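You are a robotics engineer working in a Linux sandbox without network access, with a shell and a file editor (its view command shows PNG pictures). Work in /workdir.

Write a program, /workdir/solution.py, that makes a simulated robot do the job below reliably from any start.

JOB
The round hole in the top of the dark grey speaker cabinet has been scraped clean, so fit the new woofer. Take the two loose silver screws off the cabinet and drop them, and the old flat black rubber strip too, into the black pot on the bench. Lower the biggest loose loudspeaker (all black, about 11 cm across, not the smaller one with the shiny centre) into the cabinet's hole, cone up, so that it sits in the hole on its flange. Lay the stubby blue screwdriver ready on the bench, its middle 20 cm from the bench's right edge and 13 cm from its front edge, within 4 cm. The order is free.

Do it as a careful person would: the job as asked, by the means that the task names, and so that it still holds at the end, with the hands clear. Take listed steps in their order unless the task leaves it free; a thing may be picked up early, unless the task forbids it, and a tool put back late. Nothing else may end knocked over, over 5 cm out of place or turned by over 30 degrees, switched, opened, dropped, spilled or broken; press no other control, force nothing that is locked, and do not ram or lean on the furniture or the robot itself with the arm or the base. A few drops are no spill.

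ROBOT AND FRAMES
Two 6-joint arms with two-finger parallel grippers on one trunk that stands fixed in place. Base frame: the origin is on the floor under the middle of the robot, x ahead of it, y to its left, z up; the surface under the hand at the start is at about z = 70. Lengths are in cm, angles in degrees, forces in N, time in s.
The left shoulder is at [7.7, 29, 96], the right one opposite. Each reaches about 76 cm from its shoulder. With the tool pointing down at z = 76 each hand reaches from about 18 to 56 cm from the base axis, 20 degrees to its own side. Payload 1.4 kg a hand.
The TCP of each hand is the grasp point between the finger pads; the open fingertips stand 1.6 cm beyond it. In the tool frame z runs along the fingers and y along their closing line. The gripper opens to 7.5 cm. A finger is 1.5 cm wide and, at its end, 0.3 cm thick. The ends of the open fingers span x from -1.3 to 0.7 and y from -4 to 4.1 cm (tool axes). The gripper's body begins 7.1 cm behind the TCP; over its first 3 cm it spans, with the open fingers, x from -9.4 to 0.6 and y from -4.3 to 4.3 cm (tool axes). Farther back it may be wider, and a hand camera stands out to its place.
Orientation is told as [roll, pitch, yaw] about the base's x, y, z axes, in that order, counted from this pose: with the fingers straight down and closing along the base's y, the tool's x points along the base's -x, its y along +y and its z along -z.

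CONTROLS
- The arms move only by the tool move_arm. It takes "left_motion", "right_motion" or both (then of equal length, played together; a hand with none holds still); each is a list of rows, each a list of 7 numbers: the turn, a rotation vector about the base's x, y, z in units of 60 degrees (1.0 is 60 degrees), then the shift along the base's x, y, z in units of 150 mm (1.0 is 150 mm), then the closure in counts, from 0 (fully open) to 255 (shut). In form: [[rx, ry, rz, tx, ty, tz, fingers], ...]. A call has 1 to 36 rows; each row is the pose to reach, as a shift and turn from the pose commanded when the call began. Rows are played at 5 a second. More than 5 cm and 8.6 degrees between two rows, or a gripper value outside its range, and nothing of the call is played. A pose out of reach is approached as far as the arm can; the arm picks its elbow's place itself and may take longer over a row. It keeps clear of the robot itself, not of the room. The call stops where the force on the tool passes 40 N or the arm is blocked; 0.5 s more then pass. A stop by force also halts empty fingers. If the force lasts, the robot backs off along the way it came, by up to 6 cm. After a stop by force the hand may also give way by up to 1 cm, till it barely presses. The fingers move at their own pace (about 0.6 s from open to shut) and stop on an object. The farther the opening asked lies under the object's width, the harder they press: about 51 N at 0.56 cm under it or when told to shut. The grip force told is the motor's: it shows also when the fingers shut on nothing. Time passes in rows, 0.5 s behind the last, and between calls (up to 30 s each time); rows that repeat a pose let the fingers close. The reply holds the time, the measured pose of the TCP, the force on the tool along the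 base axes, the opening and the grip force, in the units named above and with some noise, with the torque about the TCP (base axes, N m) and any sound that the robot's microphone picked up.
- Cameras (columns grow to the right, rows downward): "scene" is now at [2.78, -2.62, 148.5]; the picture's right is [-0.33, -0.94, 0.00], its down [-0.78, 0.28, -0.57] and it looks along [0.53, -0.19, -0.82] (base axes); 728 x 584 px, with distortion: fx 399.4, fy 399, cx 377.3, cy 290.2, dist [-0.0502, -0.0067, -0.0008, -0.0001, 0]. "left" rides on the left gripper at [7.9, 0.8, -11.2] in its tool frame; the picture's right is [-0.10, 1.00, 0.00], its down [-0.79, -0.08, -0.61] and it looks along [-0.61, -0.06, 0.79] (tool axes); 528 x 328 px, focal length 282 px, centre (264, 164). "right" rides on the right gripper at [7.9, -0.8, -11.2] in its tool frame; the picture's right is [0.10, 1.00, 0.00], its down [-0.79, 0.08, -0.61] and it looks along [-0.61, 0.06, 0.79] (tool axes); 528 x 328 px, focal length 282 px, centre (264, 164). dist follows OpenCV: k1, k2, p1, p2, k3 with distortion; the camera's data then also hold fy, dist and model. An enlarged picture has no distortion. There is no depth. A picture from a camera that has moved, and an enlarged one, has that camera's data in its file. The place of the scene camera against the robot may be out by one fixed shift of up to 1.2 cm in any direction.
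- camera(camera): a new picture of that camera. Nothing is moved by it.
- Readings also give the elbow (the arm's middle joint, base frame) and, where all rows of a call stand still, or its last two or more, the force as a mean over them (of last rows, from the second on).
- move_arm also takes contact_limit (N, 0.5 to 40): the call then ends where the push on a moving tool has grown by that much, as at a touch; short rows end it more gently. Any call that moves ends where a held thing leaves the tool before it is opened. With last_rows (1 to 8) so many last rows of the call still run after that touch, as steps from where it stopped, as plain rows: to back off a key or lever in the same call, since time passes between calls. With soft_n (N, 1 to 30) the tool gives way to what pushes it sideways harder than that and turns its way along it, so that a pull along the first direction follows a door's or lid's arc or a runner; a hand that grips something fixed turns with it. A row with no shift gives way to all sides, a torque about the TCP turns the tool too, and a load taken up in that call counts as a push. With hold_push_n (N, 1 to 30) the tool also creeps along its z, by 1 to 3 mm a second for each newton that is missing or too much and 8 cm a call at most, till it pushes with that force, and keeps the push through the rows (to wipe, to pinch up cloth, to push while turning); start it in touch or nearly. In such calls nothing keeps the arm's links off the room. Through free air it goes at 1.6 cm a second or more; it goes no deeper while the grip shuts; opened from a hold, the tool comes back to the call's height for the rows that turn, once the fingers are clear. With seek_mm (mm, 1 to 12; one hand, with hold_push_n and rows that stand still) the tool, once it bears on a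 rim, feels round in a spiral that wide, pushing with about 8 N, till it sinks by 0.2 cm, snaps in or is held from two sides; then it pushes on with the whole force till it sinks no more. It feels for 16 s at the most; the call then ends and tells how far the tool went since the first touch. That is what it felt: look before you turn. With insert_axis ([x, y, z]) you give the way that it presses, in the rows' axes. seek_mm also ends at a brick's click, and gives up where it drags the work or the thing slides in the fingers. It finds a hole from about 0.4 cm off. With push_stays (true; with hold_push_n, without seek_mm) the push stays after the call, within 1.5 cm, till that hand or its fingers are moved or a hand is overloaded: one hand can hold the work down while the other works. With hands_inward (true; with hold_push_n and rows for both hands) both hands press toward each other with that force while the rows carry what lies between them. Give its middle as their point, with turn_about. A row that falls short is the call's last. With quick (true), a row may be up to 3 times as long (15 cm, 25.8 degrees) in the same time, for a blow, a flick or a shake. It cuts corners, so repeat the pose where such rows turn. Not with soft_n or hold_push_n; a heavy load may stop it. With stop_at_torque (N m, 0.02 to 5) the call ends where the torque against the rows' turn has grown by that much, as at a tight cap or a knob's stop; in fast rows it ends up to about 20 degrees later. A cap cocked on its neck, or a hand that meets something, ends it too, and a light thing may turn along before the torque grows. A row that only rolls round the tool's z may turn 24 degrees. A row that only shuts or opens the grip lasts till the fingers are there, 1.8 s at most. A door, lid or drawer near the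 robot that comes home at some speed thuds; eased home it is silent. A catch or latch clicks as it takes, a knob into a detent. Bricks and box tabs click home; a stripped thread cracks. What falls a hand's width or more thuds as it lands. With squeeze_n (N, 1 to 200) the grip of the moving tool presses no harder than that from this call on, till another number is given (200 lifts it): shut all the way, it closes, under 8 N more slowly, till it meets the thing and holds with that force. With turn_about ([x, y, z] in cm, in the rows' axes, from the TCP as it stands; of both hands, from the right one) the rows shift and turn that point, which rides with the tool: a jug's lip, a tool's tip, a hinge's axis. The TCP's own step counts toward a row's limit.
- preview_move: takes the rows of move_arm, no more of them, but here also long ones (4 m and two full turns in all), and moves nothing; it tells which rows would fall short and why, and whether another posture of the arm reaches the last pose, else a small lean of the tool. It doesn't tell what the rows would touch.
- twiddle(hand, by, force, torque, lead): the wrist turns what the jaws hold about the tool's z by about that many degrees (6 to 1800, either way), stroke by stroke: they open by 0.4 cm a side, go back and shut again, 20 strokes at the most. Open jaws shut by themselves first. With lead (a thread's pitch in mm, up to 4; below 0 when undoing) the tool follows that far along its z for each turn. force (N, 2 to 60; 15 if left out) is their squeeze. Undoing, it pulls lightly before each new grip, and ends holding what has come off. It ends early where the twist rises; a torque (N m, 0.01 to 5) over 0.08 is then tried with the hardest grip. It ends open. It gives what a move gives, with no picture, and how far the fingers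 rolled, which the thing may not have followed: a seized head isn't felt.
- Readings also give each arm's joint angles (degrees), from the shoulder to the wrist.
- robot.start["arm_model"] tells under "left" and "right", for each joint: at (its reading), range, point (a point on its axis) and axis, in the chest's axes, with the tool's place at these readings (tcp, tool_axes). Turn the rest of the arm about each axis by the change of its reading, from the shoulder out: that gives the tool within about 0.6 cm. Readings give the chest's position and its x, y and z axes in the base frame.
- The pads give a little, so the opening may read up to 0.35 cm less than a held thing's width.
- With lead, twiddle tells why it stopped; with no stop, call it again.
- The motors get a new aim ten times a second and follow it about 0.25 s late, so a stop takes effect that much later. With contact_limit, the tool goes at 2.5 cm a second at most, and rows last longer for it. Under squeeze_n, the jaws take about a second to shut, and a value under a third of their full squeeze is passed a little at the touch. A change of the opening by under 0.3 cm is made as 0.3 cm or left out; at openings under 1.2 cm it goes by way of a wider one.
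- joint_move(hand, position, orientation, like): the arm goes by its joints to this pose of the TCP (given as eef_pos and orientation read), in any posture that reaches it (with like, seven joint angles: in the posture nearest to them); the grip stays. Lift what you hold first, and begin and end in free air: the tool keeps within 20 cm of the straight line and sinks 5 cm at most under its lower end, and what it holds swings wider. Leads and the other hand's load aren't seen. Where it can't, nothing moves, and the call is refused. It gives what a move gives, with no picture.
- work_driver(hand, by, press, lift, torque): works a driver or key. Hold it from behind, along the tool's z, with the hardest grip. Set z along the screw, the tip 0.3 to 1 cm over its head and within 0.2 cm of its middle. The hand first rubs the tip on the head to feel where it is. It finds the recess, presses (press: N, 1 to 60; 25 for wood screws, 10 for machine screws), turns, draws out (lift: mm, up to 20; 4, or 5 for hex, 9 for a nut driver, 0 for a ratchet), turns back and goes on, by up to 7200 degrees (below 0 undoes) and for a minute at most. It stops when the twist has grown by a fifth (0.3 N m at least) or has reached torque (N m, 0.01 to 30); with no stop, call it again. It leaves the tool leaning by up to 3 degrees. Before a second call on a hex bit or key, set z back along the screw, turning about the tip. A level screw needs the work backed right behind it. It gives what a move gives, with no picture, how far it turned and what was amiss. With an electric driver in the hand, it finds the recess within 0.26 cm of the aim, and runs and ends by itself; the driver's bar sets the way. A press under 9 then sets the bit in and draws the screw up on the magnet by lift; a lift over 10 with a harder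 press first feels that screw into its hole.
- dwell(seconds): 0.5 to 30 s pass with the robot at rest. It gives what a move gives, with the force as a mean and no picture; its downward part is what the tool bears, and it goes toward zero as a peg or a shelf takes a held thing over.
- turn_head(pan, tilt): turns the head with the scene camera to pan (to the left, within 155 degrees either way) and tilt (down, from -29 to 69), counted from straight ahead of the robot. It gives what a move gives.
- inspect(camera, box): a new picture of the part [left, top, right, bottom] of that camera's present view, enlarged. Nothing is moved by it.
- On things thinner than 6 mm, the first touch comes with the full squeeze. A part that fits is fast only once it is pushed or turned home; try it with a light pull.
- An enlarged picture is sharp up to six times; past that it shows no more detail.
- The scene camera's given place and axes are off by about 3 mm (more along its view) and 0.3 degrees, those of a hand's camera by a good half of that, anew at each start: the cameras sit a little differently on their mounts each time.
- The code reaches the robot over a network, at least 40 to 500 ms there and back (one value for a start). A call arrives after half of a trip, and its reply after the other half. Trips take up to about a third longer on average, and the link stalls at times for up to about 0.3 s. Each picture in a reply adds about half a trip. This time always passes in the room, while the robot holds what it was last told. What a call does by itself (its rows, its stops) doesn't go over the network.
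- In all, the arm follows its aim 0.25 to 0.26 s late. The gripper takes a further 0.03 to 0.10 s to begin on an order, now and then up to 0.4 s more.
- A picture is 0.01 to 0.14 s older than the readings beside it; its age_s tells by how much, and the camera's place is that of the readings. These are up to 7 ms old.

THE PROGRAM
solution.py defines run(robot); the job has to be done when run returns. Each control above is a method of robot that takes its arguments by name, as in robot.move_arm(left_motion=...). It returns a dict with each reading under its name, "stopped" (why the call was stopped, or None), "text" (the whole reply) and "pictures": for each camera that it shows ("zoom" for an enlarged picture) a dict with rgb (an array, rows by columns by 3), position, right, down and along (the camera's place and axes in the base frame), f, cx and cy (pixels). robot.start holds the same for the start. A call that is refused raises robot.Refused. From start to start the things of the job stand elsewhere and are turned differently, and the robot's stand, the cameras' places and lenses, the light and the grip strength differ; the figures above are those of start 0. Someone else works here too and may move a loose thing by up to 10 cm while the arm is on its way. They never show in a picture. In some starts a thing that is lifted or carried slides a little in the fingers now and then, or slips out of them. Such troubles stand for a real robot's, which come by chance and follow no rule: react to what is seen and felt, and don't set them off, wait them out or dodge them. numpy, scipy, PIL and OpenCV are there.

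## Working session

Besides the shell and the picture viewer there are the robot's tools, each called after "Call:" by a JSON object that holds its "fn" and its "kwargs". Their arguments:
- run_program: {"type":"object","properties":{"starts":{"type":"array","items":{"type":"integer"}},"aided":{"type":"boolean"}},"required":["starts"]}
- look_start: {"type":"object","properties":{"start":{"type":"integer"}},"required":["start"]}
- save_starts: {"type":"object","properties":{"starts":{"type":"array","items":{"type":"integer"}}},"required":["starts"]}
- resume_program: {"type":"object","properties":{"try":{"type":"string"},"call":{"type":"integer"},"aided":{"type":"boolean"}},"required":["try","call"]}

Start 0 reads:
time_s: 0.0
left_eef_pos: [30.14, 14.03, 101.36]
left_orientation: [-0.5, 0.0, -0.3]
left_ft_force: [-0.4, -0.5, 0.0]
left_torque: [-0.01, 0.03, 0.0]
left_finger_gap: 7.49
left_grasp_force: 0.0
left_joint angles: [29.0, 12.3, 0.0, 83.2, 84.2, 89.5, 28.7]
left_elbow: [12.69, 26.27, 121.8]
right_eef_pos: [30.3, -13.89, 101.37]
right_orientation: [0.2, -0.2, 0.2]
right_ft_force: [-0.8, 0.1, 0.0]
right_torque: [0.02, 0.01, -0.03]
right_finger_gap: 7.49
right_grasp_force: 0.1
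right_joint angles: [29.3, 12.8, 0.0, 82.6, 84.4, 89.9, 29.1]
right_elbow: [12.9, -26.21, 121.7]
chest position: [0.01, -0.0, 95.99]
chest axes: [[1.0, -0.0002, 0.0], [0.0002, 1.0, 0.0], [0.0, 0.0, 1.0]]
head pan, tilt: [-19.5, 55.6]
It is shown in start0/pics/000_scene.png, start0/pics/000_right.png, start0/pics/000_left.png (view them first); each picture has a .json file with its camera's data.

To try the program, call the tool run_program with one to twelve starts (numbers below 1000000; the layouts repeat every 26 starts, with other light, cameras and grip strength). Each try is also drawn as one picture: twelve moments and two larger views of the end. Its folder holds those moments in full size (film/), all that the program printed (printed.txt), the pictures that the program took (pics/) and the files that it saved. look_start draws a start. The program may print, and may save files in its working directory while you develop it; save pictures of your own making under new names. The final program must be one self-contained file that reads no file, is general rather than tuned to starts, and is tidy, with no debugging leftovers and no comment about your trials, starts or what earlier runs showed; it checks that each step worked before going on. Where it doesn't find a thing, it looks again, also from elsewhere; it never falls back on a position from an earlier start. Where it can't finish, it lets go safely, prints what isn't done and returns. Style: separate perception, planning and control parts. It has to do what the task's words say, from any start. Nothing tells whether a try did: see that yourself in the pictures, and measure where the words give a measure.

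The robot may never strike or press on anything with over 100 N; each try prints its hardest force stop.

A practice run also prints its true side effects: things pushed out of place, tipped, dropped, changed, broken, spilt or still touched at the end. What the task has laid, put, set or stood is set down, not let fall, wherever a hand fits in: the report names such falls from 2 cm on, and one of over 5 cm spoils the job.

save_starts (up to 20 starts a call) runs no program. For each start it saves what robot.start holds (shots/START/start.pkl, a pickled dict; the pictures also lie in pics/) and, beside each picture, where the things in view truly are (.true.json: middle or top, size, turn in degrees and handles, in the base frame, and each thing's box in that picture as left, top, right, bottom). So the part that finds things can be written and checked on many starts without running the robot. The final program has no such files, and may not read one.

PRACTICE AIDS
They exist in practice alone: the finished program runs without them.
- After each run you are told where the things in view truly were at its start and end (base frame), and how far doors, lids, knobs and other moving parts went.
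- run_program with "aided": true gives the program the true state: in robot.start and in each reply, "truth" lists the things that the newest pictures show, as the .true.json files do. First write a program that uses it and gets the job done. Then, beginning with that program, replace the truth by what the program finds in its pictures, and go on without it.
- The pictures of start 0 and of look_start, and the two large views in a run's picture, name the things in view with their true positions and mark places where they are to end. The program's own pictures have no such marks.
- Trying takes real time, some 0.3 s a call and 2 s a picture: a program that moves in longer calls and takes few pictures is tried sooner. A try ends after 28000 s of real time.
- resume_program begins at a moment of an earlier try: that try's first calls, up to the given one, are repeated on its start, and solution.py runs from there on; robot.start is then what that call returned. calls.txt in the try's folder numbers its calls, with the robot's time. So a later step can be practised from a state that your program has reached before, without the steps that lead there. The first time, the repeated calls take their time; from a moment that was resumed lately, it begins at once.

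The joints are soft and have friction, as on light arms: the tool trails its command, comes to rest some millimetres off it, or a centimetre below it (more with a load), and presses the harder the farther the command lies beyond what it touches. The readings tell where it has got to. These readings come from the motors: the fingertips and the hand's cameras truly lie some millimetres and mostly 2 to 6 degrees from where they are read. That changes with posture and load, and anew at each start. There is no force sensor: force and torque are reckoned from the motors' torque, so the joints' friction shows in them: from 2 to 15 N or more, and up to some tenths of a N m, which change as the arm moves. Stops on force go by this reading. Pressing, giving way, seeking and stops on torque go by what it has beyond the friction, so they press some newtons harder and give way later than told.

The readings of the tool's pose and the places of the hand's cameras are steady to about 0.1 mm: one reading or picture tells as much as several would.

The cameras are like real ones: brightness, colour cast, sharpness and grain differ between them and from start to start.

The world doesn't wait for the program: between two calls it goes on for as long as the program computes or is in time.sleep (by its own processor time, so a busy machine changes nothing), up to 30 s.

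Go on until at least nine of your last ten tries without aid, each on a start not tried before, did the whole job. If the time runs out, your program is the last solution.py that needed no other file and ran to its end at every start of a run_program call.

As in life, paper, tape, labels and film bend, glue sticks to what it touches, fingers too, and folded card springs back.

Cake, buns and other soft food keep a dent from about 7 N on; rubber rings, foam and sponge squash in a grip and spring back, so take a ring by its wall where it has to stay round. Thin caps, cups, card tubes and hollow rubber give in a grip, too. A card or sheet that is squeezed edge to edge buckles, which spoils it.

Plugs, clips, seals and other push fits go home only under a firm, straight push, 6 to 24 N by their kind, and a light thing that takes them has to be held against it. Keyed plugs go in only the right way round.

```bash
cd /workdir; ls -laR . | head -50; for f in start0/pics/*.json; do echo $f; cat $f; echo; done; nproc; free -g; python3 -V
```

```text
.:
total 16
drwxr-xr-x  4 agent agent 4096 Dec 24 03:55 .
drwxr-xr-x 22 root  root  4096 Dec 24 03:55 ..
drwxr-xr-x  2 agent agent 4096 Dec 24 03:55 pics
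drwxr-xr-x  3 agent agent 4096 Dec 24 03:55 start0

./pics:
total 8
drwxr-xr-x 2 agent agent 4096 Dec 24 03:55 .
drwxr-xr-x 4 agent agent 4096 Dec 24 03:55 ..

./start0:
total 12
drwxr-xr-x 3 agent agent 4096 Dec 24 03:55 .
drwxr-xr-x 4 agent agent 4096 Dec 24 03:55 ..
drwxr-xr-x 2 agent agent 4096 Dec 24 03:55 pics

./start0/pics:
total 1140
drwxr-xr-x 2 agent agent   4096 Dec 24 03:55 .
drwxr-xr-x 3 agent agent   4096 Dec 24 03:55 ..
-rw-r--r-- 1 agent agent    197 Jan  1  1970 000_left.json
-rw-r--r-- 1 agent agent 285423 Jan  1  1970 000_left.png
-rw-r--r-- 1 agent agent    196 Jan  1  1970 000_right.json
-rw-r--r-- 1 agent agent 268397 Jan  1  1970 000_right.png
-rw-r--r-- 1 agent agent    274 Jan  1  1970 000_scene.json
-rw-r--r-- 1 agent agent 586955 Jan  1  1970 000_scene.png
start0/pics/000_left.json
{"position": [22.23, 14.93, 112.54], "right": [0.102, 0.9948, -0.0079], "down": [0.7861, -0.0758, 0.6135], "along": [0.6096, -0.0688, -0.7897], "f": 281.8, "cx": 264.0, "cy": 164.0, "age_s": 0.021}
start0/pics/000_right.json
{"position": [22.41, -14.72, 112.6], "right": [-0.1013, 0.9949, 0.0042], "down": [0.7847, 0.0773, 0.6149], "along": [0.6114, 0.0656, -0.7886], "f": 281.8, "cx": 264.0, "cy": 164.0, "age_s": 0.021}
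start0/pics/000_scene.json
{"position": [2.78, -2.62, 148.5], "right": [-0.3342, -0.9425, 0.0], "down": [-0.7773, 0.2757, -0.5655], "along": [0.533, -0.189, -0.8247], "f": 399.4, "cx": 377.3, "cy": 290.2, "fy": 399.0, "dist": [-0.0502, -0.0067, -0.0008, -0.0001, 0], "model": "radial", "age_s": 0.042}
2
               total        used        free      shared  buff/cache   available
Mem:               3           0           3           0           0           3
Swap:              0           0           0
Python 3.13.15
```

View /workdir/start0/pics/000_scene.png

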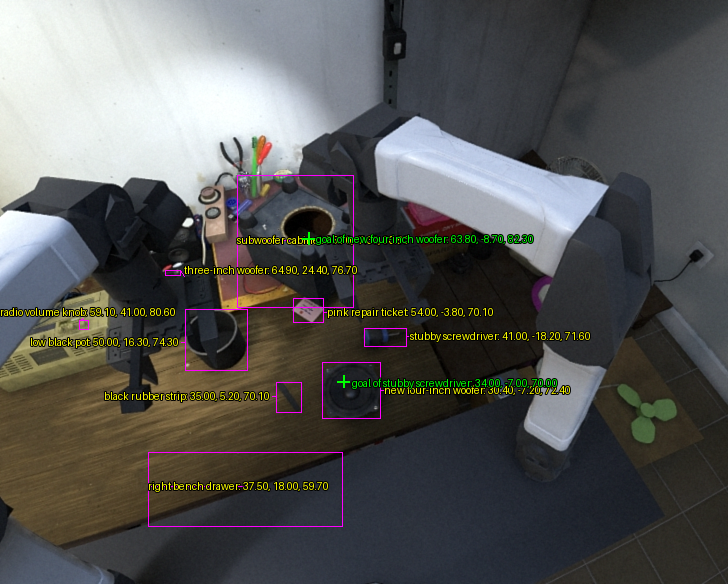

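View /workdir/start0/pics/000_right.png

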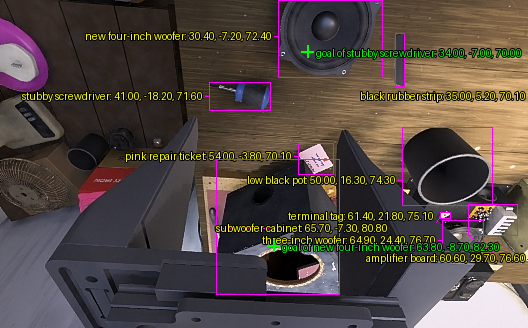

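View /workdir/start0/pics/000_left.png

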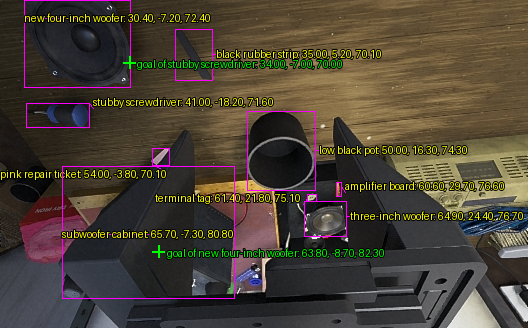

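Call:
{"fn": "save_starts", "kwargs": {"starts": [0,1,2,3,4,5,6,7,8,9,10,11,12,13,14,15,16,17,18,19]}}

```text
shots/0: start.pkl, pics/000_scene.true.json, pics/000_right.true.json, pics/000_left.true.json
shots/1: start.pkl, pics/000_scene.true.json, pics/000_right.true.json, pics/000_left.true.json
shots/2: start.pkl, pics/000_scene.true.json, pics/000_right.true.json, pics/000_left.true.json
shots/3: start.pkl, pics/000_scene.true.json, pics/000_right.true.json, pics/000_left.true.json
shots/4: start.pkl, pics/000_scene.true.json, pics/000_right.true.json, pics/000_left.true.json
shots/5: start.pkl, pics/000_scene.true.json, pics/000_right.true.json, pics/000_left.true.json
shots/6: start.pkl, pics/000_scene.true.json, pics/000_right.true.json, pics/000_left.true.json
shots/7: start.pkl, pics/000_scene.true.json, pics/000_right.true.json, pics/000_left.true.json
shots/8: start.pkl, pics/000_scene.true.json, pics/000_right.true.json, pics/000_left.true.json
shots/9: start.pkl, pics/000_scene.true.json, pics/000_right.true.json, pics/000_left.true.json
shots/10: start.pkl, pics/000_scene.true.json, pics/000_right.true.json, pics/000_left.true.json
shots/11: start.pkl, pics/000_scene.true.json, pics/000_right.true.json, pics/000_left.true.json
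shots/12: start.pkl, pics/000_scene.true.json, pics/000_right.true.json, pics/000_left.true.json
shots/13: start.pkl, pics/000_scene.true.json, pics/000_right.true.json, pics/000_left.true.json
shots/14: start.pkl, pics/000_scene.true.json, pics/000_right.true.json, pics/000_left.true.json
shots/15: start.pkl, pics/000_scene.true.json, pics/000_right.true.json, pics/000_left.true.json
shots/16: start.pkl, pics/000_scene.true.json, pics/000_right.true.json, pics/000_left.true.json
shots/17: start.pkl, pics/000_scene.true.json, pics/000_right.true.json, pics/000_left.true.json
shots/18: start.pkl, pics/000_scene.true.json, pics/000_right.true.json, pics/000_left.true.json
shots/19: start.pkl, pics/000_scene.true.json, pics/000_right.true.json, pics/000_left.true.json
```

```bash
cd /workdir; ls shots/0 shots/0/pics; for f in shots/0/pics/*.true.json; do echo $f; cat $f; echo; done; python3 -c "
import pickle
s=pickle.load(open('shots/0/start.pkl','rb'))
for k,v in s.items():
    if k=='pictures':
        for c,p in v.items(): print(c,{a:(b if a!='rgb' else b.shape) for a,b in p.items()})
    else: print(k,repr(v))
"; pip list 2>/dev/null
```

```text
shots/0:
pics
start.pkl

shots/0/pics:
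000_left.json
000_left.png
000_left.true.json
000_right.json
000_right.png
000_right.true.json
000_scene.json
000_scene.png
000_scene.true.json
shots/0/pics/000_left.true.json
{"time_s": 0.0, "things": [{"name": "black rubber strip", "centre": [35.0, 5.2, 70.1], "size": [7.9, 1.4, 0.3], "yaw": -161.0, "tilt": 0, "foot_top_z": [70.0, 70.3], "box": [175, 29, 212, 80]}, {"name": "new four-inch woofer", "centre": [30.4, -7.2, 72.4], "size": [11.5, 11.5, 4.8], "yaw": 78.0, "tilt": 0, "foot_top_z": [70.0, 74.8], "box": [24, 0, 130, 87]}, {"name": "round woofer hole", "top": [63.8, -8.7, 82.3], "size": [10.6, 10.6], "yaw": -54.0}, {"name": "stubby screwdriver", "centre": [41.0, -18.2, 71.6], "size": [9.5, 3.6, 3.3], "yaw": -98.0, "tilt": 0, "foot_top_z": [70.0, 73.3], "handles": [[41.3, -15.6, 71.6]], "box": [26, 103, 89, 127]}, {"name": "repair bench top", "top": [56.5, 34.8, 70.0], "size": [124.0, 71.0], "yaw": -90.0}, {"name": "low black pot", "centre": [50.0, 16.3, 74.3], "size": [10.4, 10.1, 8.5], "yaw": 85.0, "tilt": 0, "foot_top_z": [70.0, 78.5], "box": [247, 111, 315, 190]}, {"name": "pink repair ticket", "centre": [54.0, -3.8, 70.1], "corners": [[57.7, -3.9, 70.0], [55.1, -0.2, 70.0], [50.3, -3.8, 70.0], [52.9, -7.4, 70.0]], "top_z": 70.1, "own_corners": [[55.1, -0.2, 70.0], [50.3, -3.8, 70.0], [52.9, -7.4, 70.0], [57.7, -3.9, 70.0]], "lies_open": 1.0, "box": [152, 148, 169, 165]}, {"name": "terminal tag", "centre": [61.4, 21.8, 75.1], "size": [1.9, 1.4, 0.1], "yaw": -40.0, "tilt": 0, "foot_top_z": [75.0, 75.1], "box": [307, 194, 316, 201]}, {"name": "subwoofer cabinet", "centre": [65.7, -7.3, 80.8], "size": [17.2, 21.1, 17.3], "yaw": -54.0, "tilt": 0, "foot_top_z": [72.2, 89.5], "box": [62, 166, 234, 298]}, {"name": "right bench drawer", "centre": [37.5, 18.0, 59.7],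 "handles": [[18.7, 18.0, 61.0]], "moves": "slides", "axis": [-1.0, 0.0, 0.0], "now": 0.0, "shut_open": [0.0, 28.0]}, {"name": "amplifier board", "centre": [60.6, 29.7, 76.6], "size": [6.6, 5.3, 3.2], "yaw": -90.0, "tilt": 0, "foot_top_z": [75.0, 78.2], "box": [336, 182, 341, 196]}, {"name": "three-inch woofer", "centre": [64.9, 24.4, 76.7], "size": [8.3, 8.3, 3.4], "yaw": -78.0, "tilt": 0, "foot_top_z": [75.0, 78.4], "box": [304, 201, 346, 236]}, {"name": "radio volume knob", "centre": [59.1, 41.0, 80.6], "handles": [[59.1, 41.0, 80.8]], "moves": "turns", "axis": [0.0, 0.0, -1.0], "pivot": [59.1, 41.0, 80.0], "now": 0.0, "shut_open": [0.0, 270.0]}]}
shots/0/pics/000_right.true.json
{"time_s": 0.0, "things": [{"name": "black rubber strip", "centre": [35.0, 5.2, 70.1], "size": [7.9, 1.4, 0.3], "yaw": -161.0, "tilt": 0, "foot_top_z": [70.0, 70.3], "box": [395, 33, 404, 86]}, {"name": "new four-inch woofer", "centre": [30.4, -7.2, 72.4], "size": [11.5, 11.5, 4.8], "yaw": 78.0, "tilt": 0, "foot_top_z": [70.0, 74.8], "box": [278, 0, 382, 77]}, {"name": "round woofer hole", "top": [63.8, -8.7, 82.3], "size": [10.6, 10.6], "yaw": -54.0}, {"name": "stubby screwdriver", "centre": [41.0, -18.2, 71.6], "size": [9.5, 3.6, 3.3], "yaw": -98.0, "tilt": 0, "foot_top_z": [70.0, 73.3], "handles": [[41.3, -15.6, 71.6]], "box": [209, 82, 270, 110]}, {"name": "repair bench top", "top": [56.5, 34.8, 70.0], "size": [124.0, 71.0], "yaw": -90.0}, {"name": "low black pot", "centre": [50.0, 16.3, 74.3], "size": [10.4, 10.1, 8.5], "yaw": 85.0, "tilt": 0, "foot_top_z": [70.0, 78.5], "box": [402, 127, 492, 205]}, {"name": "pink repair ticket", "centre": [54.0, -3.8, 70.1], "corners": [[57.7, -3.9, 70.0], [55.1, -0.2, 70.0], [50.3, -3.8, 70.0], [52.9, -7.4, 70.0]], "top_z": 70.1, "own_corners": [[55.1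, -0.2, 70.0], [50.3, -3.8, 70.0], [52.9, -7.4, 70.0], [57.7, -3.9, 70.0]], "lies_open": 1.0, "box": [298, 143, 333, 174]}, {"name": "terminal tag", "centre": [61.4, 21.8, 75.1], "size": [1.9, 1.4, 0.1], "yaw": -40.0, "tilt": 0, "foot_top_z": [75.0, 75.1], "box": [440, 212, 450, 218]}, {"name": "subwoofer cabinet", "centre": [65.7, -7.3, 80.8], "size": [17.2, 21.1, 17.3], "yaw": -54.0, "tilt": 0, "foot_top_z": [72.2, 89.5], "box": [216, 159, 339, 294]}, {"name": "right bench drawer", "centre": [37.5, 18.0, 59.7], "handles": [[18.7, 18.0, 61.0]], "moves": "slides", "axis": [-1.0, 0.0, 0.0], "now": 0.0, "shut_open": [0.0, 28.0]}, {"name": "amplifier board", "centre": [60.6, 29.7, 76.6], "size": [6.6, 5.3, 3.2], "yaw": -90.0, "tilt": 0, "foot_top_z": [75.0, 78.2], "box": [468, 204, 517, 235]}, {"name": "three-inch woofer", "centre": [64.9, 24.4, 76.7], "size": [8.3, 8.3, 3.4], "yaw": -78.0, "tilt": 0, "foot_top_z": [75.0, 78.4], "box": [442, 220, 483, 251]}, {"name": "radio volume knob", "centre": [59.1, 41.0, 80.6], "handles": [[59.1, 41.0, 80.8]], "moves": "turns", "axis": [0.0, 0.0, -1.0], "pivot": [59.1, 41.0, 80.0], "now": 0.0, "shut_open": [0.0, 270.0]}]}
shots/0/pics/000_scene.true.json
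{"time_s": 0.0, "things": [{"name": "black rubber strip", "centre": [35.0, 5.2, 70.1], "size": [7.9, 1.4, 0.3], "yaw": -161.0, "tilt": 0, "foot_top_z": [70.0, 70.3], "box": [276, 382, 301, 412]}, {"name": "new four-inch woofer", "centre": [30.4, -7.2, 72.4], "size": [11.5, 11.5, 4.8], "yaw": 78.0, "tilt": 0, "foot_top_z": [70.0, 74.8], "box": [322, 362, 380, 418]}, {"name": "round woofer hole", "top": [63.8, -8.7, 82.3], "size": [10.6, 10.6], "yaw": -54.0}, {"name": "stubby screwdriver", "centre": [41.0, -18.2, 71.6], "size": [9.5, 3.6, 3.3], "yaw": -98.0, "tilt": 0, "foot_top_z": [70.0, 73.3], "handles": [[41.3, -15.6, 71.6]], "box": [364, 328, 406, 346]}, {"name": "repair bench top", "top": [56.5, 34.8, 70.0], "size": [124.0, 71.0], "yaw": -90.0}, {"name": "low black pot", "centre": [50.0, 16.3, 74.3], "size": [10.4, 10.1, 8.5], "yaw": 85.0, "tilt": 0, "foot_top_z": [70.0, 78.5], "box": [185, 309, 247, 370]}, {"name": "pink repair ticket", "centre": [54.0, -3.8, 70.1], "corners": [[57.7, -3.9, 70.0], [55.1, -0.2, 70.0], [50.3, -3.8, 70.0], [52.9, -7.4, 70.0]], "top_z": 70.1, "own_corners": [[55.1, -0.2, 70.0], [50.3, -3.8, 70.0], [52.9, -7.4, 70.0], [57.7, -3.9, 70.0]], "lies_open": 1.0, "box": [293, 298, 323, 322]}, {"name": "terminal tag", "centre": [61.4, 21.8, 75.1], "size": [1.9, 1.4, 0.1], "yaw": -40.0, "tilt": 0, "foot_top_z": [75.0, 75.1]}, {"name": "subwoofer cabinet", "centre": [65.7, -7.3, 80.8], "size": [17.2, 21.1, 17.3], "yaw": -54.0, "tilt": 0, "foot_top_z": [72.2, 89.5], "box": [237, 175, 353, 307]}, {"name": "right bench drawer", "centre": [37.5, 18.0, 59.7], "handles": [[18.7, 18.0, 61.0]], "moves": "slides", "axis": [-1.0, 0.0, 0.0], "now": 0.0, "shut_open": [0.0, 28.0], "box": [148, 452, 342, 526]}, {"name": "amplifier board", "centre": [60.6, 29.7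, 76.6], "size": [6.6, 5.3, 3.2], "yaw": -90.0, "tilt": 0, "foot_top_z": [75.0, 78.2]}, {"name": "three-inch woofer", "centre": [64.9, 24.4, 76.7], "size": [8.3, 8.3, 3.4], "yaw": -78.0, "tilt": 0, "foot_top_z": [75.0, 78.4], "box": [165, 270, 180, 275]}, {"name": "radio volume knob", "centre": [59.1, 41.0, 80.6], "handles": [[59.1, 41.0, 80.8]], "moves": "turns", "axis": [0.0, 0.0, -1.0], "pivot": [59.1, 41.0, 80.0], "now": 0.0, "shut_open": [0.0, 270.0], "box": [79, 320, 88, 329]}]}
stopped None
text 'time_s: 0.0\nleft_eef_pos: [30.14, 14.03, 101.36]\nleft_orientation: [-0.5, 0.0, -0.3]\nleft_ft_force: [-0.4, -0.5, 0.0]\nleft_torque: [-0.01, 0.03, 0.0]\nleft_finger_gap: 7.49\nleft_grasp_force: 0.0\nleft_joint angles: [29.0, 12.3, 0.0, 83.2, 84.2, 89.5, 28.7]\nleft_elbow: [12.69, 26.27, 121.8]\nright_eef_pos: [30.3, -13.89, 101.37]\nright_orientation: [0.2, -0.2, 0.2]\nright_ft_force: [-0.8, 0.1, 0.0]\nright_torque: [0.02, 0.01, -0.03]\nright_finger_gap: 7.49\nright_grasp_force: 0.1\nright_joint angles: [29.3, 12.8, 0.0, 82.6, 84.4, 89.9, 29.1]\nright_elbow: [12.9, -26.21, 121.7]\nchest position: [0.01, -0.0, 95.99]\nchest axes: [[1.0, -0.0002, 0.0], [0.0002, 1.0, 0.0], [0.0, 0.0, 1.0]]\nhead pan, tilt: [-19.5, 55.6]'
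time_s 0.0
left_eef_pos [30.14, 14.03, 101.36]
left_orientation [-0.5, 0.0, -0.3]
left_ft_force [-0.4, -0.5, 0.0]
left_torque [-0.01, 0.03, 0.0]
left_finger_gap 7.49
left_grasp_force 0.0
left_joint angles [29.0, 12.3, 0.0, 83.2, 84.2, 89.5, 28.7]
left_elbow [12.69, 26.27, 121.8]
right_eef_pos [30.3, -13.89, 101.37]
right_orientation [0.2, -0.2, 0.2]
right_ft_force [-0.8, 0.1, 0.0]
right_torque [0.02, 0.01, -0.03]
right_finger_gap 7.49
right_grasp_force 0.1
right_joint angles [29.3, 12.8, 0.0, 82.6, 84.4, 89.9, 29.1]
right_elbow [12.9, -26.21, 121.7]
chest position [0.01, -0.0, 95.99]
chest axes [[1.0, -0.0002, 0.0], [0.0002, 1.0, 0.0], [0.0, 0.0, 1.0]]
head pan, tilt [-19.5, 55.6]
scene {'position': array([  2.78,  -2.62, 148.5 ]), 'right': array([-0.3342, -0.9425,  0.    ]), 'down': array([-0.7773,  0.2757, -0.5655]), 'along': array([ 0.533 , -0.189 , -0.8247]), 'f': 399.4, 'cx': 377.3, 'cy': 290.2, 'fy': 399.0, 'dist': array([-0.0502, -0.0067, -0.0008, -0.0001,  0.    ]), 'model': 'radial', 'age_s': 0.042, 'rgb': (584, 728, 3)}
right {'position': array([ 22.41, -14.72, 112.6 ]), 'right': array([-0.1013,  0.9949,  0.0042]), 'down': array([0.7847, 0.0773, 0.6149]), 'along': array([ 0.6114,  0.0656, -0.7886]), 'f': 281.8, 'cx': 264.0, 'cy': 164.0, 'age_s': 0.021, 'rgb': (328, 528, 3)}
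left {'position': array([ 22.23,  14.93, 112.54]), 'right': array([ 0.102 ,  0.9948, -0.0079]), 'down': array([ 0.7861, -0.0758,  0.6135]), 'along': array([ 0.6096, -0.0688, -0.7897]), 'f': 281.8, 'cx': 264.0, 'cy': 164.0, 'age_s': 0.021, 'rgb': (328, 528, 3)}
arm_model {'left': {'at': [29.0, 12.32, 0.0, 83.23, 84.18, 89.55, 28.72], 'range': [[-148.0, 173.0], [-88.0, 118.0], [0.0, 0.0], [2.0, 175.0], [-88.0, 88.0], [2.0, 178.0], [-118.0, 118.0]], 'point': [[6.0, 30.0, -4.09], [7.75, 29.03, 0.0], [7.75, 29.03, 0.0], [12.68, 26.3, 25.79], [34.51, 14.19, 29.39], [38.0, 12.26, 22.01], [34.54, 14.15, 18.46]], 'axis': [[0.0, 0.0, -1.0], [0.4848, 0.8746, 0.0], [0.0, 0.0, 0.0], [0.4848, 0.8746, 0.0], [0.4848, 0.8746, 0.0], [0.8746, -0.4848, 0.0047], [-0.0003, 0.0092, 1.0]], 'slides': [False, False, False, False, False, False, False], 'tcp': [30.15, 14.05, 5.36], 'tool_axes': [[-1.0, 0.0049, -0.0004], [0.0049, 0.9999, -0.0092], [0.0003, -0.0092, -1.0]]}, 'right': {'at': [29.29, 12.84, 0.0, 82.58, 84.36, 89.9, 29.08], 'range': [[-148.0, 173.0], [-88.0, 118.0], [0.0, 0.0], [2.0, 175.0], [-88.0, 88.0], [2.0, 178.0], [-118.0, 118.0]], 'point': [[6.0, -30.0, -4.09], [7.74, -29.02, 0.0], [7.74, -29.02, 0.0], [12.86, -26.15, 25.74], [34.63, -13.94, 29.4], [38.1, -12.0, 22.02], [34.66, -13.92, 18.47]], 'axis': [[0.0, 0.0, 1.0], [-0.4892, 0.8722, 0.0], [0.0, 0.0, 0.0], [-0.4892, 0.8722, 0.0], [-0.4892, 0.8722, 0.0], [-0.8722, -0.4892, -0.004], [0.0026, 0.0035, -1.0]], 'slides': [False, False, False, False, False, False, False], 'tcp': [30.3, -13.89, 5.36], 'tool_axes': [[-1.0, -0.0036, -0.0026], [-0.0036, 1.0, 0.0035], [0.0026, 0.0035, -1.0]]}}
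```

Call:
{"fn": "save_starts", "kwargs": {"starts": [20,21,22,23,24,25]}}

```text
shots/20: start.pkl, pics/000_scene.true.json, pics/000_right.true.json, pics/000_left.true.json
shots/21: start.pkl, pics/000_scene.true.json, pics/000_right.true.json, pics/000_left.true.json
shots/22: start.pkl, pics/000_scene.true.json, pics/000_right.true.json, pics/000_left.true.json
shots/23: start.pkl, pics/000_scene.true.json, pics/000_right.true.json, pics/000_left.true.json
shots/24: start.pkl, pics/000_scene.true.json, pics/000_right.true.json, pics/000_left.true.json
shots/25: start.pkl, pics/000_scene.true.json, pics/000_right.true.json, pics/000_left.true.json
```

```bash
cd /workdir; cat > truth.py <<'E'
import json,glob,pickle
def truth(s):
    T={}
    for f in glob.glob(f'/workdir/shots/{s}/pics/*.true.json'):
        for t in json.load(open(f))['things']:
            T.setdefault(t['name'],t)
    return T
if __name__=='__main__':
    names={}
    for s in range(26):
        for n,t in truth(s).items(): names.setdefault(n,[]).append((s,t))
    for n,l in names.items():
        print('==',n,len(l))
        for s,t in l:
            print('  ',s,t.get('centre',t.get('top')),t.get('size'),t.get('yaw'),t.get('tilt'),t.get('foot_top_z'),t.get('handles',''))
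E
python3 truth.py > /tmp/t.txt; grep == /tmp/t.txt; for n in "black rubber strip" "new four" "round woofer" "stubby" "bench top" "low black" "subwoofer cab" ; do awk -v n="$n" '/^==/{p=index($0,n)} p' /tmp/t.txt; done
```

```text
== black rubber strip 26
== new four-inch woofer 26
== round woofer hole 19
== stubby screwdriver 26
== repair bench top 23
== low black pot 25
== pink repair ticket 15
== terminal tag 8
== subwoofer cabinet 9
== right bench drawer 16
== amplifier board 9
== three-inch woofer 5
== radio volume knob 5
== black pot 9
== short cream wire 3
== radio tuning knob 3
== square speaker box 1
== red speaker wire 1
== black speaker wire 2
== black flat screwdriver 1
== radio tone knob 2
== iron socket switch 15
== black rubber strip 26
   0 [35.0, 5.2, 70.1] [7.9, 1.4, 0.3] -161.0 0 [70.0, 70.3] 
   1 [33.1, 24.3, 70.1] [7.9, 1.4, 0.3] -108.0 0 [70.0, 70.3] 
   2 [31.9, -1.7, 70.1] [7.9, 1.4, 0.3] 88.0 0 [70.0, 70.3] 
   3 [35.5, 23.3, 70.1] [7.9, 1.4, 0.3] -100.0 0 [70.0, 70.3] 
   4 [28.3, 14.1, 70.1] [7.9, 1.4, 0.3] 75.0 0 [70.0, 70.3] 
   5 [37.6, 14.6, 70.1] [7.9, 1.4, 0.3] 142.0 0 [70.0, 70.3] 
   6 [28.2, 12.8, 70.1] [7.9, 1.4, 0.3] -51.0 0 [70.0, 70.3] 
   7 [22.7, 11.7, 70.1] [7.9, 1.4, 0.3] -10.0 0 [70.0, 70.3] 
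   8 [30.6, 18.1, 70.1] [7.9, 1.4, 0.3] 1.0 0 [70.0, 70.3] 
   9 [37.2, 11.3, 70.1] [7.9, 1.4, 0.3] -154.0 0 [70.0, 70.3] 
   10 [41.8, 10.2, 70.1] [7.9, 1.4, 0.3] -11.0 0 [70.0, 70.3] 
   11 [38.3, 21.2, 70.1] [7.9, 1.4, 0.3] -88.0 0 [70.0, 70.3] 
   12 [33.9, 19.9, 70.1] [7.9, 1.4, 0.3] 128.0 0 [70.0, 70.3] 
   13 [38.0, 2.1, 70.1] [7.9, 1.4, 0.3] 58.0 0 [70.0, 70.3] 
   14 [35.2, 8.6, 70.1] [7.9, 1.4, 0.3] 80.0 0 [70.0, 70.3] 
   15 [39.9, 12.9, 70.1] [7.9, 1.4, 0.3] 117.0 0 [70.0, 70.3] 
   16 [31.3, 19.2, 70.1] [7.9, 1.4, 0.3] -64.0 0 [70.0, 70.3] 
   17 [38.3, 22.8, 70.1] [7.9, 1.4, 0.3] -24.0 0 [70.0, 70.3] 
   18 [39.0, 20.6, 70.1] [7.9, 1.4, 0.3] -139.0 0 [70.0, 70.3] 
   19 [37.5, 22.0, 70.1] [7.9, 1.4, 0.3] 170.0 0 [70.0, 70.3] 
   20 [33.3, 3.0, 70.1] [7.9, 1.4, 0.3] -105.0 0 [70.0, 70.3] 
   21 [34.7, 22.8, 70.1] [7.9, 1.4, 0.3] 72.0 0 [70.0, 70.3] 
   22 [38.1, 24.4, 70.1] [7.9, 1.4, 0.3] -167.0 0 [70.0, 70.3] 
   23 [27.0, 7.0, 70.1] [7.9, 1.4, 0.3] 60.0 0 [70.0, 70.3] 
   24 [42.7, 17.8, 70.1] [7.9, 1.4, 0.3] 160.0 0 [70.0, 70.3] 
   25 [28.6, 25.4, 70.1] [7.9, 1.4, 0.3] -72.0 0 [70.0, 70.3] 
== new four-inch woofer 26
   0 [30.4, -7.2, 72.4] [11.5, 11.5, 4.8] 78.0 0 [70.0, 74.8] 
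   1 [22.8, -3.0, 72.4] [11.5, 11.5, 4.8] 20.0 0 [70.0, 74.8] 
   2 [27.7, -22.8, 72.4] [11.5, 11.5, 4.8] 159.0 0 [70.0, 74.8] 
   3 [28.2, -9.6, 72.4] [11.5, 11.5, 4.8] -65.0 0 [70.0, 74.8] 
   4 [41.4, -0.1, 72.4] [11.5, 11.5, 4.8] 154.0 0 [70.0, 74.8] 
   5 [31.9, -3.1, 72.4] [11.5, 11.5, 4.8] -124.0 0 [70.0, 74.8] 
   6 [38.5, 9.6, 72.4] [11.5, 11.5, 4.8] 93.0 0 [70.0, 74.8] 
   7 [28.0, -6.1, 72.4] [11.5, 11.5, 4.8] -91.0 0 [70.0, 74.8] 
   8 [33.1, -2.9, 72.4] [11.5, 11.5, 4.8] -45.0 0 [70.0, 74.8] 
   9 [37.1, -3.2, 72.4] [11.5, 11.5, 4.8] -176.0 0 [70.0, 74.8] 
   10 [43.6, -3.3, 72.4] [11.5, 11.5, 4.8] 57.0 0 [70.0, 74.8] 
   11 [34.0, -12.2, 72.4] [11.5, 11.5, 4.8] 89.0 0 [70.0, 74.8] 
   12 [45.3, 0.0, 72.4] [11.5, 11.5, 4.8] 92.0 0 [70.0, 74.8] 
   13 [32.2, -17.1, 72.4] [11.5, 11.5, 4.8] -124.0 0 [70.0, 74.8] 
   14 [26.8, -14.6, 72.4] [11.5, 11.5, 4.8] -9.0 0 [70.0, 74.8] 
   15 [45.0, -0.3, 72.4] [11.5, 11.5, 4.8] 18.0 0 [70.0, 74.8] 
   16 [35.0, -7.1, 72.4] [11.5, 11.5, 4.8] -165.0 0 [70.0, 74.8] 
   17 [32.4, 8.4, 72.4] [11.5, 11.5, 4.8] -173.0 0 [70.0, 74.8] 
   18 [46.7, 2.2, 72.4] [11.5, 11.5, 4.8] 74.0 0 [70.0, 74.8] 
   19 [34.9, 3.4, 72.4] [11.5, 11.5, 4.8] 104.0 0 [70.0, 74.8] 
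   20 [43.1, -0.6, 72.4] [11.5, 11.5, 4.8] -94.0 0 [70.0, 74.8] 
   21 [41.1, 0.4, 72.4] [11.5, 11.5, 4.8] -103.0 0 [70.0, 74.8] 
   22 [32.0, -8.0, 72.4] [11.5, 11.5, 4.8] -152.0 0 [70.0, 74.8] 
   23 [41.3, -2.9, 72.4] [11.5, 11.5, 4.8] 145.0 0 [70.0, 74.8] 
   24 [31.9, 4.8, 72.4] [11.5, 11.5, 4.8] -168.0 0 [70.0, 74.8] 
   25 [41.7, 2.7, 72.4] [11.5, 11.5, 4.8] 71.0 0 [70.0, 74.8] 
== round woofer hole 19
   0 [63.8, -8.7, 82.3] [10.6, 10.6] -54.0 None None 
   1 [58.8, -8.7, 82.3] [10.6, 10.6] -54.0 None None 
   2 [42.5, -47.7, 82.3] [10.6, 10.6] -99.0 None None 
   3 [63.8, -3.7, 82.3] [10.6, 10.6] -54.0 None None 
   5 [68.8, -3.7, 82.3] [10.6, 10.6] -54.0 None None 
   6 [68.8, 1.3, 82.3] [10.6, 10.6] -54.0 None None 
   7 [58.8, -8.7, 82.3] [10.6, 10.6] -54.0 None None 
   9 [63.8, -8.7, 82.3] [10.6, 10.6] -54.0 None None 
   10 [68.8, -8.7, 82.3] [10.6, 10.6] -54.0 None None 
   12 [68.8, -8.7, 82.3] [10.6, 10.6] -54.0 None None 
   13 [68.8, -8.7, 82.3] [10.6, 10.6] -54.0 None None 
   14 [63.8, -8.7, 82.3] [10.6, 10.6] -54.0 None None 
   15 [68.8, -3.7, 82.3] [10.6, 10.6] -54.0 None None 
   16 [58.8, -8.7, 82.3] [10.6, 10.6] -54.0 None None 
   18 [68.8, -3.7, 82.3] [10.6, 10.6] -54.0 None None 
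   20 [63.8, -3.7, 82.3] [10.6, 10.6] -54.0 None None 
   21 [63.8, -3.7, 82.3] [10.6, 10.6] -54.0 None None 
   23 [63.8, -8.7, 82.3] [10.6, 10.6] -54.0 None None 
   25 [63.8, -3.7, 82.3] [10.6, 10.6] -54.0 None None 
== stubby screwdriver 26
   0 [41.0, -18.2, 71.6] [9.5, 3.6, 3.3] -98.0 0 [70.0, 73.3] [[41.3, -15.6, 71.6]]
   1 [35.6, -20.9, 71.6] [9.5, 3.6, 3.3] -45.0 0 [70.0, 73.3] [[33.8, -19.1, 71.6]]
   2 [19.1, -38.5, 71.6] [9.5, 3.6, 3.3] -93.0 0 [70.0, 73.3] [[19.2, -35.9, 71.6]]
   3 [40.9, -13.9, 71.6] [9.5, 3.6, 3.3] 98.0 0 [70.0, 73.3] [[41.3, -16.5, 71.6]]
   4 [45.9, -14.3, 71.6] [9.5, 3.6, 3.3] -91.0 0 [70.0, 73.3] [[45.9, -11.7, 71.6]]
   5 [47.2, -13.4, 71.6] [9.5, 3.6, 3.3] -63.0 0 [70.0, 73.3] [[46.0, -11.1, 71.6]]
   6 [48.9, -8.8, 71.6] [9.5, 3.6, 3.3] -50.0 0 [70.0, 73.3] [[47.2, -6.8, 71.6]]
   7 [38.5, -18.1, 71.6] [9.5, 3.6, 3.3] -27.0 0 [70.0, 73.3] [[36.2, -16.9, 71.6]]
   8 [49.2, -13.0, 71.6] [9.5, 3.6, 3.3] 25.0 0 [70.0, 73.3] [[46.9, -14.1, 71.6]]
   9 [39.7, -17.4, 71.6] [9.5, 3.6, 3.3] 99.0 0 [70.0, 73.3] [[40.1, -20.0, 71.6]]
   10 [47.8, -19.7, 71.6] [9.5, 3.6, 3.3] 109.0 0 [70.0, 73.3] [[48.6, -22.2, 71.6]]
   11 [47.2, -12.6, 71.6] [9.5, 3.6, 3.3] 28.0 0 [70.0, 73.3] [[44.9, -13.8, 71.6]]
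   12 [46.7, -21.1, 71.6] [9.5, 3.6, 3.3] -169.0 0 [70.0, 73.3] [[49.2, -20.6, 71.6]]
   13 [46.5, -17.8, 71.6] [9.5, 3.6, 3.3] -143.0 0 [70.0, 73.3] [[48.6, -16.2, 71.6]]
   14 [43.2, -20.1, 71.6] [9.5, 3.6, 3.3] -72.0 0 [70.0, 73.3] [[42.4, -17.6, 71.6]]
   15 [45.9, -13.9, 71.6] [9.5, 3.6, 3.3] -87.0 0 [70.0, 73.3] [[45.8, -11.3, 71.6]]
   16 [36.3, -18.2, 71.6] [9.5, 3.6, 3.3] -178.0 0 [70.0, 73.3] [[38.9, -18.1, 71.6]]
   17 [46.0, -12.2, 71.6] [9.5, 3.6, 3.3] 76.0 0 [70.0, 73.3] [[45.4, -14.7, 71.6]]
   18 [44.5, -13.7, 71.6] [9.5, 3.6, 3.3] 107.0 0 [70.0, 73.3] [[45.3, -16.2, 71.6]]
   19 [44.1, -11.8, 71.6] [9.5, 3.6, 3.3] 157.0 0 [70.0, 73.3] [[46.5, -12.8, 71.6]]
   20 [44.4, -13.1, 71.6] [9.5, 3.6, 3.3] 21.0 0 [70.0, 73.3] [[42.0, -14.0, 71.6]]
   21 [39.8, -14.8, 71.6] [9.5, 3.6, 3.3] -99.0 0 [70.0, 73.3] [[40.2, -12.2, 71.6]]
   22 [47.1, -17.6, 71.6] [9.5, 3.6, 3.3] 162.0 0 [70.0, 73.3] [[49.6, -18.4, 71.6]]
   23 [42.7, -18.4, 71.6] [9.5, 3.6, 3.3] 133.0 0 [70.0, 73.3] [[44.5, -20.3, 71.6]]
   24 [47.2, -14.9, 71.6] [9.5, 3.6, 3.3] -82.0 0 [70.0, 73.3] [[46.8, -12.3, 71.6]]
   25 [43.5, -15.1, 71.6] [9.5, 3.6, 3.3] -73.0 0 [70.0, 73.3] [[42.7, -12.6, 71.6]]
== repair bench top 23
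   0 [56.5, 34.8, 70.0] [124.0, 71.0] -90.0 None None 
   1 [51.5, 34.8, 70.0] [124.0, 71.0] -90.0 None None 
   2 [68.1, -11.8, 70.0] [124.0, 71.0] -135.0 None None 
   3 [56.5, 39.8, 70.0] [124.0, 71.0] -90.0 None None 
   4 [61.5, 39.8, 70.0] [124.0, 71.0] -90.0 None None 
   6 [61.5, 44.8, 70.0] [124.0, 71.0] -90.0 None None 
   7 [51.5, 34.8, 70.0] [124.0, 71.0] -90.0 None None 
   8 [61.5, 39.8, 70.0] [124.0, 71.0] -90.0 None None 
   9 [56.5, 34.8, 70.0] [124.0, 71.0] -90.0 None None 
   10 [61.5, 34.8, 70.0] [124.0, 71.0] -90.0 None None 
   11 [61.5, 39.8, 70.0] [124.0, 71.0] -90.0 None None 
   12 [61.5, 34.8, 70.0] [124.0, 71.0] -90.0 None None 
   13 [61.5, 34.8, 70.0] [124.0, 71.0] -90.0 None None 
   14 [56.5, 34.8, 70.0] [124.0, 71.0] -90.0 None None 
   15 [61.5, 39.8, 70.0] [124.0, 71.0] -90.0 None None 
   16 [51.5, 34.8, 70.0] [124.0, 71.0] -90.0 None None 
   17 [61.5, 39.8, 70.0] [124.0, 71.0] -90.0 None None 
   19 [61.5, 39.8, 70.0] [124.0, 71.0] -90.0 None None 
   20 [56.5, 39.8, 70.0] [124.0, 71.0] -90.0 None None 
   21 [56.5, 39.8, 70.0] [124.0, 71.0] -90.0 None None 
   22 [61.5, 34.8, 70.0] [124.0, 71.0] -90.0 None None 
   23 [56.5, 34.8, 70.0] [124.0, 71.0] -90.0 None None 
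   25 [56.5, 39.8, 70.0] [124.0, 71.0] -90.0 None None 
== low black pot 25
   0 [50.0, 16.3, 74.3] [10.4, 10.1, 8.5] 85.0 0 [70.0, 78.5] 
   1 [42.9, 26.1, 74.3] [10.4, 10.1, 8.5] -30.0 0 [70.0, 78.5] 
   2 [52.3, -16.0, 74.3] [10.4, 10.1, 8.5] 13.0 0 [70.0, 78.5] 
   3 [47.4, 21.1, 74.3] [10.4, 10.1, 8.5] 16.0 0 [70.0, 78.5] 
   4 [47.5, 15.9, 74.3] [10.4, 10.1, 8.5] 123.0 0 [70.0, 78.5] 
   5 [52.9, 28.0, 74.3] [10.4, 10.1, 8.5] 67.0 0 [70.0, 78.5] 
   6 [47.7, 26.8, 74.3] [10.4, 10.1, 8.5] 158.0 0 [70.0, 78.5] 
   7 [37.7, 17.5, 74.3] [10.4, 10.1, 8.5] 36.0 0 [70.0, 78.5] 
   8 [46.7, 29.3, 74.3] [10.4, 10.1, 8.5] 10.0 0 [70.0, 78.5] 
   9 [46.6, 21.3, 74.3] [10.4, 10.1, 8.5] -173.0 0 [70.0, 78.5] 
   10 [50.4, 23.3, 74.3] [10.4, 10.1, 8.5] 105.0 0 [70.0, 78.5] 
   11 [47.2, 23.3, 74.3] [10.4, 10.1, 8.5] 35.0 0 [70.0, 78.5] 
   12 [51.0, 19.1, 74.3] [10.4, 10.1, 8.5] 17.0 0 [70.0, 78.5] 
   13 [43.7, 13.0, 74.3] [10.4, 10.1, 8.5] -11.0 0 [70.0, 78.5] 
   14 [46.7, 23.4, 74.3] [10.4, 10.1, 8.5] 87.0 0 [70.0, 78.5] 
   15 [54.0, 23.1, 74.3] [10.4, 10.1, 8.5] -150.0 0 [70.0, 78.5] 
   16 [44.4, 13.8, 74.3] [10.4, 10.1, 8.5] -77.0 0 [70.0, 78.5] 
   17 [45.9, 11.5, 74.3] [10.4, 10.1, 8.5] 87.0 0 [70.0, 78.5] 
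   18 [54.8, 24.8, 74.3] [10.4, 10.1, 8.5] -12.0 0 [70.0, 78.5] 
   19 [50.6, 25.3, 74.3] [10.4, 10.1, 8.5] -59.0 0 [70.0, 78.5] 
   20 [48.9, 20.5, 74.3] [10.4, 10.1, 8.5] -6.0 0 [70.0, 78.5] 
   21 [48.7, 29.8, 74.3] [10.4, 10.1, 8.5] 72.0 0 [70.0, 78.5] 
   23 [48.9, 14.0, 74.3] [10.4, 10.1, 8.5] -116.0 0 [70.0, 78.5] 
   24 [51.8, 29.0, 74.3] [10.4, 10.1, 8.5] 171.0 0 [70.0, 78.5] 
   25 [43.3, 19.1, 74.3] [10.4, 10.1, 8.5] 43.0 0 [70.0, 78.5] 
== subwoofer cabinet 9
   0 [65.7, -7.3, 80.8] [17.2, 21.1, 17.3] -54.0 0 [72.2, 89.5] 
   1 [60.7, -7.3, 80.8] [17.2, 21.1, 17.3] -54.0 0 [72.2, 89.5] 
   2 [44.8, -48.1, 80.8] [17.2, 21.1, 17.3] -99.0 0 [72.2, 89.5] 
   7 [60.7, -7.3, 80.8] [17.2, 21.1, 17.3] -54.0 0 [72.2, 89.5] 
   9 [65.7, -7.3, 80.8] [17.2, 21.1, 17.3] -54.0 0 [72.2, 89.5] 
   14 [65.7, -7.3, 80.8] [17.2, 21.1, 17.3] -54.0 0 [72.2, 89.5] 
   16 [60.7, -7.3, 80.8] [17.2, 21.1, 17.3] -54.0 0 [72.2, 89.5] 
   21 [65.7, -2.3, 80.8] [17.2, 21.1, 17.3] -54.0 0 [72.2, 89.5] 
   23 [65.7, -7.3, 80.8] [17.2, 21.1, 17.3] -54.0 0 [72.2, 89.5] 
```

View /workdir/shots/0/pics/000_scene.png

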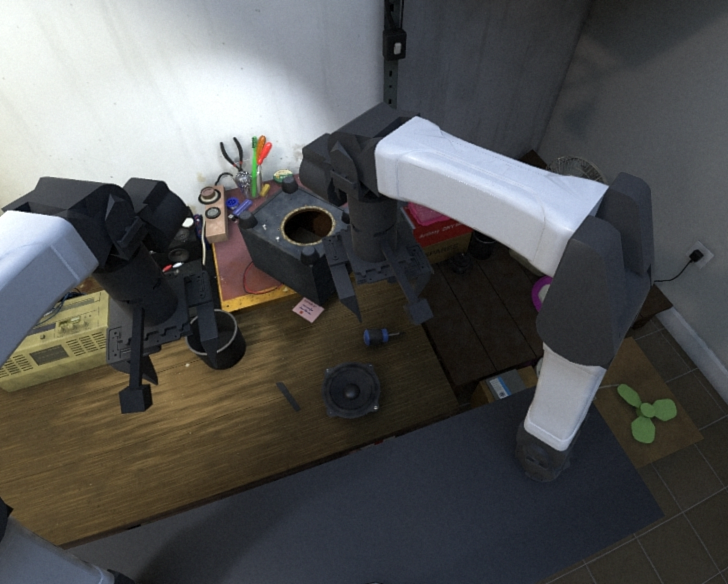

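```bash
cd /workdir; for n in "== black pot" "pink" "terminal" "three-inch" "wire" "square" "flat screwdriver" "iron" ; do awk -v n="$n" '/^==/{p=index($0,n)} p' /tmp/t.txt; done
python3 -c "
import cv2,numpy as np
for k,rng in enumerate([[1,2,3,4,5,6],[7,8,10,11,17,22]]):
    ims=[cv2.imread(f'shots/{s}/pics/000_scene.png') for s in rng]
    print([i.shape for i in ims])
    ims=[cv2.putText(cv2.resize(i,(728,584)),str(s),(10,30),0,1,(0,0,255),2) for i,s in zip(ims,rng)]
    cv2.imwrite(f'/tmp/m{k}.png',np.vstack([np.hstack(ims[:3]),np.hstack(ims[3:])]))
"
```

```text
== black pot 9
   1 [42.9, 26.1, 70.4] [6.8, 6.8] -30.0 None None 
   2 [52.3, -16.0, 70.4] [6.8, 6.8] 13.0 None None 
   6 [47.7, 26.8, 70.4] [6.8, 6.8] 158.0 None None 
   7 [37.7, 17.5, 70.4] [6.8, 6.8] 36.0 None None 
   9 [46.6, 21.3, 70.4] [6.8, 6.8] -173.0 None None 
   13 [43.7, 13.0, 70.4] [6.8, 6.8] -11.0 None None 
   16 [44.4, 13.8, 70.4] [6.8, 6.8] -77.0 None None 
   17 [45.9, 11.5, 70.4] [6.8, 6.8] 87.0 None None 
   25 [43.3, 19.1, 70.4] [6.8, 6.8] 43.0 None None 
== pink repair ticket 15
   0 [54.0, -3.8, 70.1] None None None None 
   1 [49.0, -3.8, 70.1] None None None None 
   2 [39.0, -37.3, 70.1] None None None None 
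   3 [54.0, 1.2, 70.1] None None None None 
   7 [49.0, -3.8, 70.1] None None None None 
   9 [54.0, -3.8, 70.1] None None None None 
   10 [59.0, -3.8, 70.1] None None None None 
   12 [59.0, -3.8, 70.1] None None None None 
   14 [54.0, -3.8, 70.1] None None None None 
   16 [49.0, -3.8, 70.1] None None None None 
   20 [54.0, 1.2, 70.1] None None None None 
   21 [54.0, 1.2, 70.1] None None None None 
   23 [54.0, -3.8, 70.1] None None None None 
   24 [59.0, 1.2, 70.1] None None None None 
   25 [54.0, 1.2, 70.1] None None None None 
== terminal tag 8
   0 [61.4, 21.8, 75.1] [1.9, 1.4, 0.1] -40.0 0 [75.0, 75.1] 
   1 [56.4, 21.8, 75.1] [1.9, 1.4, 0.1] -40.0 0 [75.0, 75.1] 
   6 [66.4, 31.8, 75.1] [1.9, 1.4, 0.1] -40.0 0 [75.0, 75.1] 
   7 [56.4, 21.8, 75.1] [1.9, 1.4, 0.1] -40.0 0 [75.0, 75.1] 
   9 [61.4, 21.8, 75.1] [1.9, 1.4, 0.1] -40.0 0 [75.0, 75.1] 
   16 [56.4, 21.8, 75.1] [1.9, 1.4, 0.1] -40.0 0 [75.0, 75.1] 
   20 [61.4, 26.8, 75.1] [1.9, 1.4, 0.1] -40.0 0 [75.0, 75.1] 
   21 [61.4, 26.8, 75.1] [1.9, 1.4, 0.1] -40.0 0 [75.0, 75.1] 
== three-inch woofer 5
   0 [64.9, 24.4, 76.7] [8.3, 8.3, 3.4] -78.0 0 [75.0, 78.4] 
   1 [59.9, 24.4, 76.7] [8.3, 8.3, 3.4] -78.0 0 [75.0, 78.4] 
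   7 [59.9, 24.4, 76.7] [8.3, 8.3, 3.4] -78.0 0 [75.0, 78.4] 
   9 [64.9, 24.4, 76.7] [8.3, 8.3, 3.4] -78.0 0 [75.0, 78.4] 
   16 [59.9, 24.4, 76.7] [8.3, 8.3, 3.4] -78.0 0 [75.0, 78.4] 
== short cream wire 3
   1 [60.9, 20.1, 75.1] [2.0, 7.0, 0.3] -90.0 0 [75.0, 75.3] 
   7 [60.9, 20.1, 75.1] [2.0, 7.0, 0.3] -90.0 0 [75.0, 75.3] 
   9 [65.9, 20.1, 75.1] [2.0, 7.0, 0.3] -90.0 0 [75.0, 75.3] 
== red speaker wire 1
   2 [54.0, -39.2, 72.3] None None None None 
== black speaker wire 2
   2 [54.3, -38.9, 72.4] None None None None 
   7 [60.9, 5.8, 72.4] None None None None 
== square speaker box 1
   1 [60.5, 25.3, 72.6] [15.6, 16.0, 4.8] -90.0 0 [70.2, 75.0] 
== black flat screwdriver 1
   2 [39.4, -64.3, 72.9] [1.6, 1.4, 14.5] -128.0 90 [72.2, 73.5] 
== iron socket switch 15
   4 [27.2, -5.0, 61.1] None None None None 
   5 [27.2, -5.0, 61.1] None None None None 
   6 [27.2, 0.0, 61.1] None None None None 
   8 [27.2, -5.0, 61.1] None None None None 
   9 [22.2, -10.0, 61.1] None None None None 
   10 [27.2, -10.0, 61.1] None None None None 
   11 [27.2, -5.0, 61.1] None None None None 
   12 [27.2, -10.0, 61.1] None None None None 
   13 [27.2, -10.0, 61.1] None None None None 
   15 [27.2, -5.0, 61.1] None None None None 
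   17 [27.2, -5.0, 61.1] None None None None 
   18 [27.2, -5.0, 61.1] None None None None 
   19 [27.2, -5.0, 61.1] None None None None 
   22 [27.2, -10.0, 61.1] None None None None 
   24 [27.2, -5.0, 61.1] None None None None 
[(584, 728, 3), (584, 728, 3), (584, 728, 3), (584, 728, 3), (584, 728, 3), (584, 728, 3)]
[(584, 728, 3), (584, 728, 3), (584, 728, 3), (584, 728, 3), (584, 728, 3), (584, 728, 3)]
```

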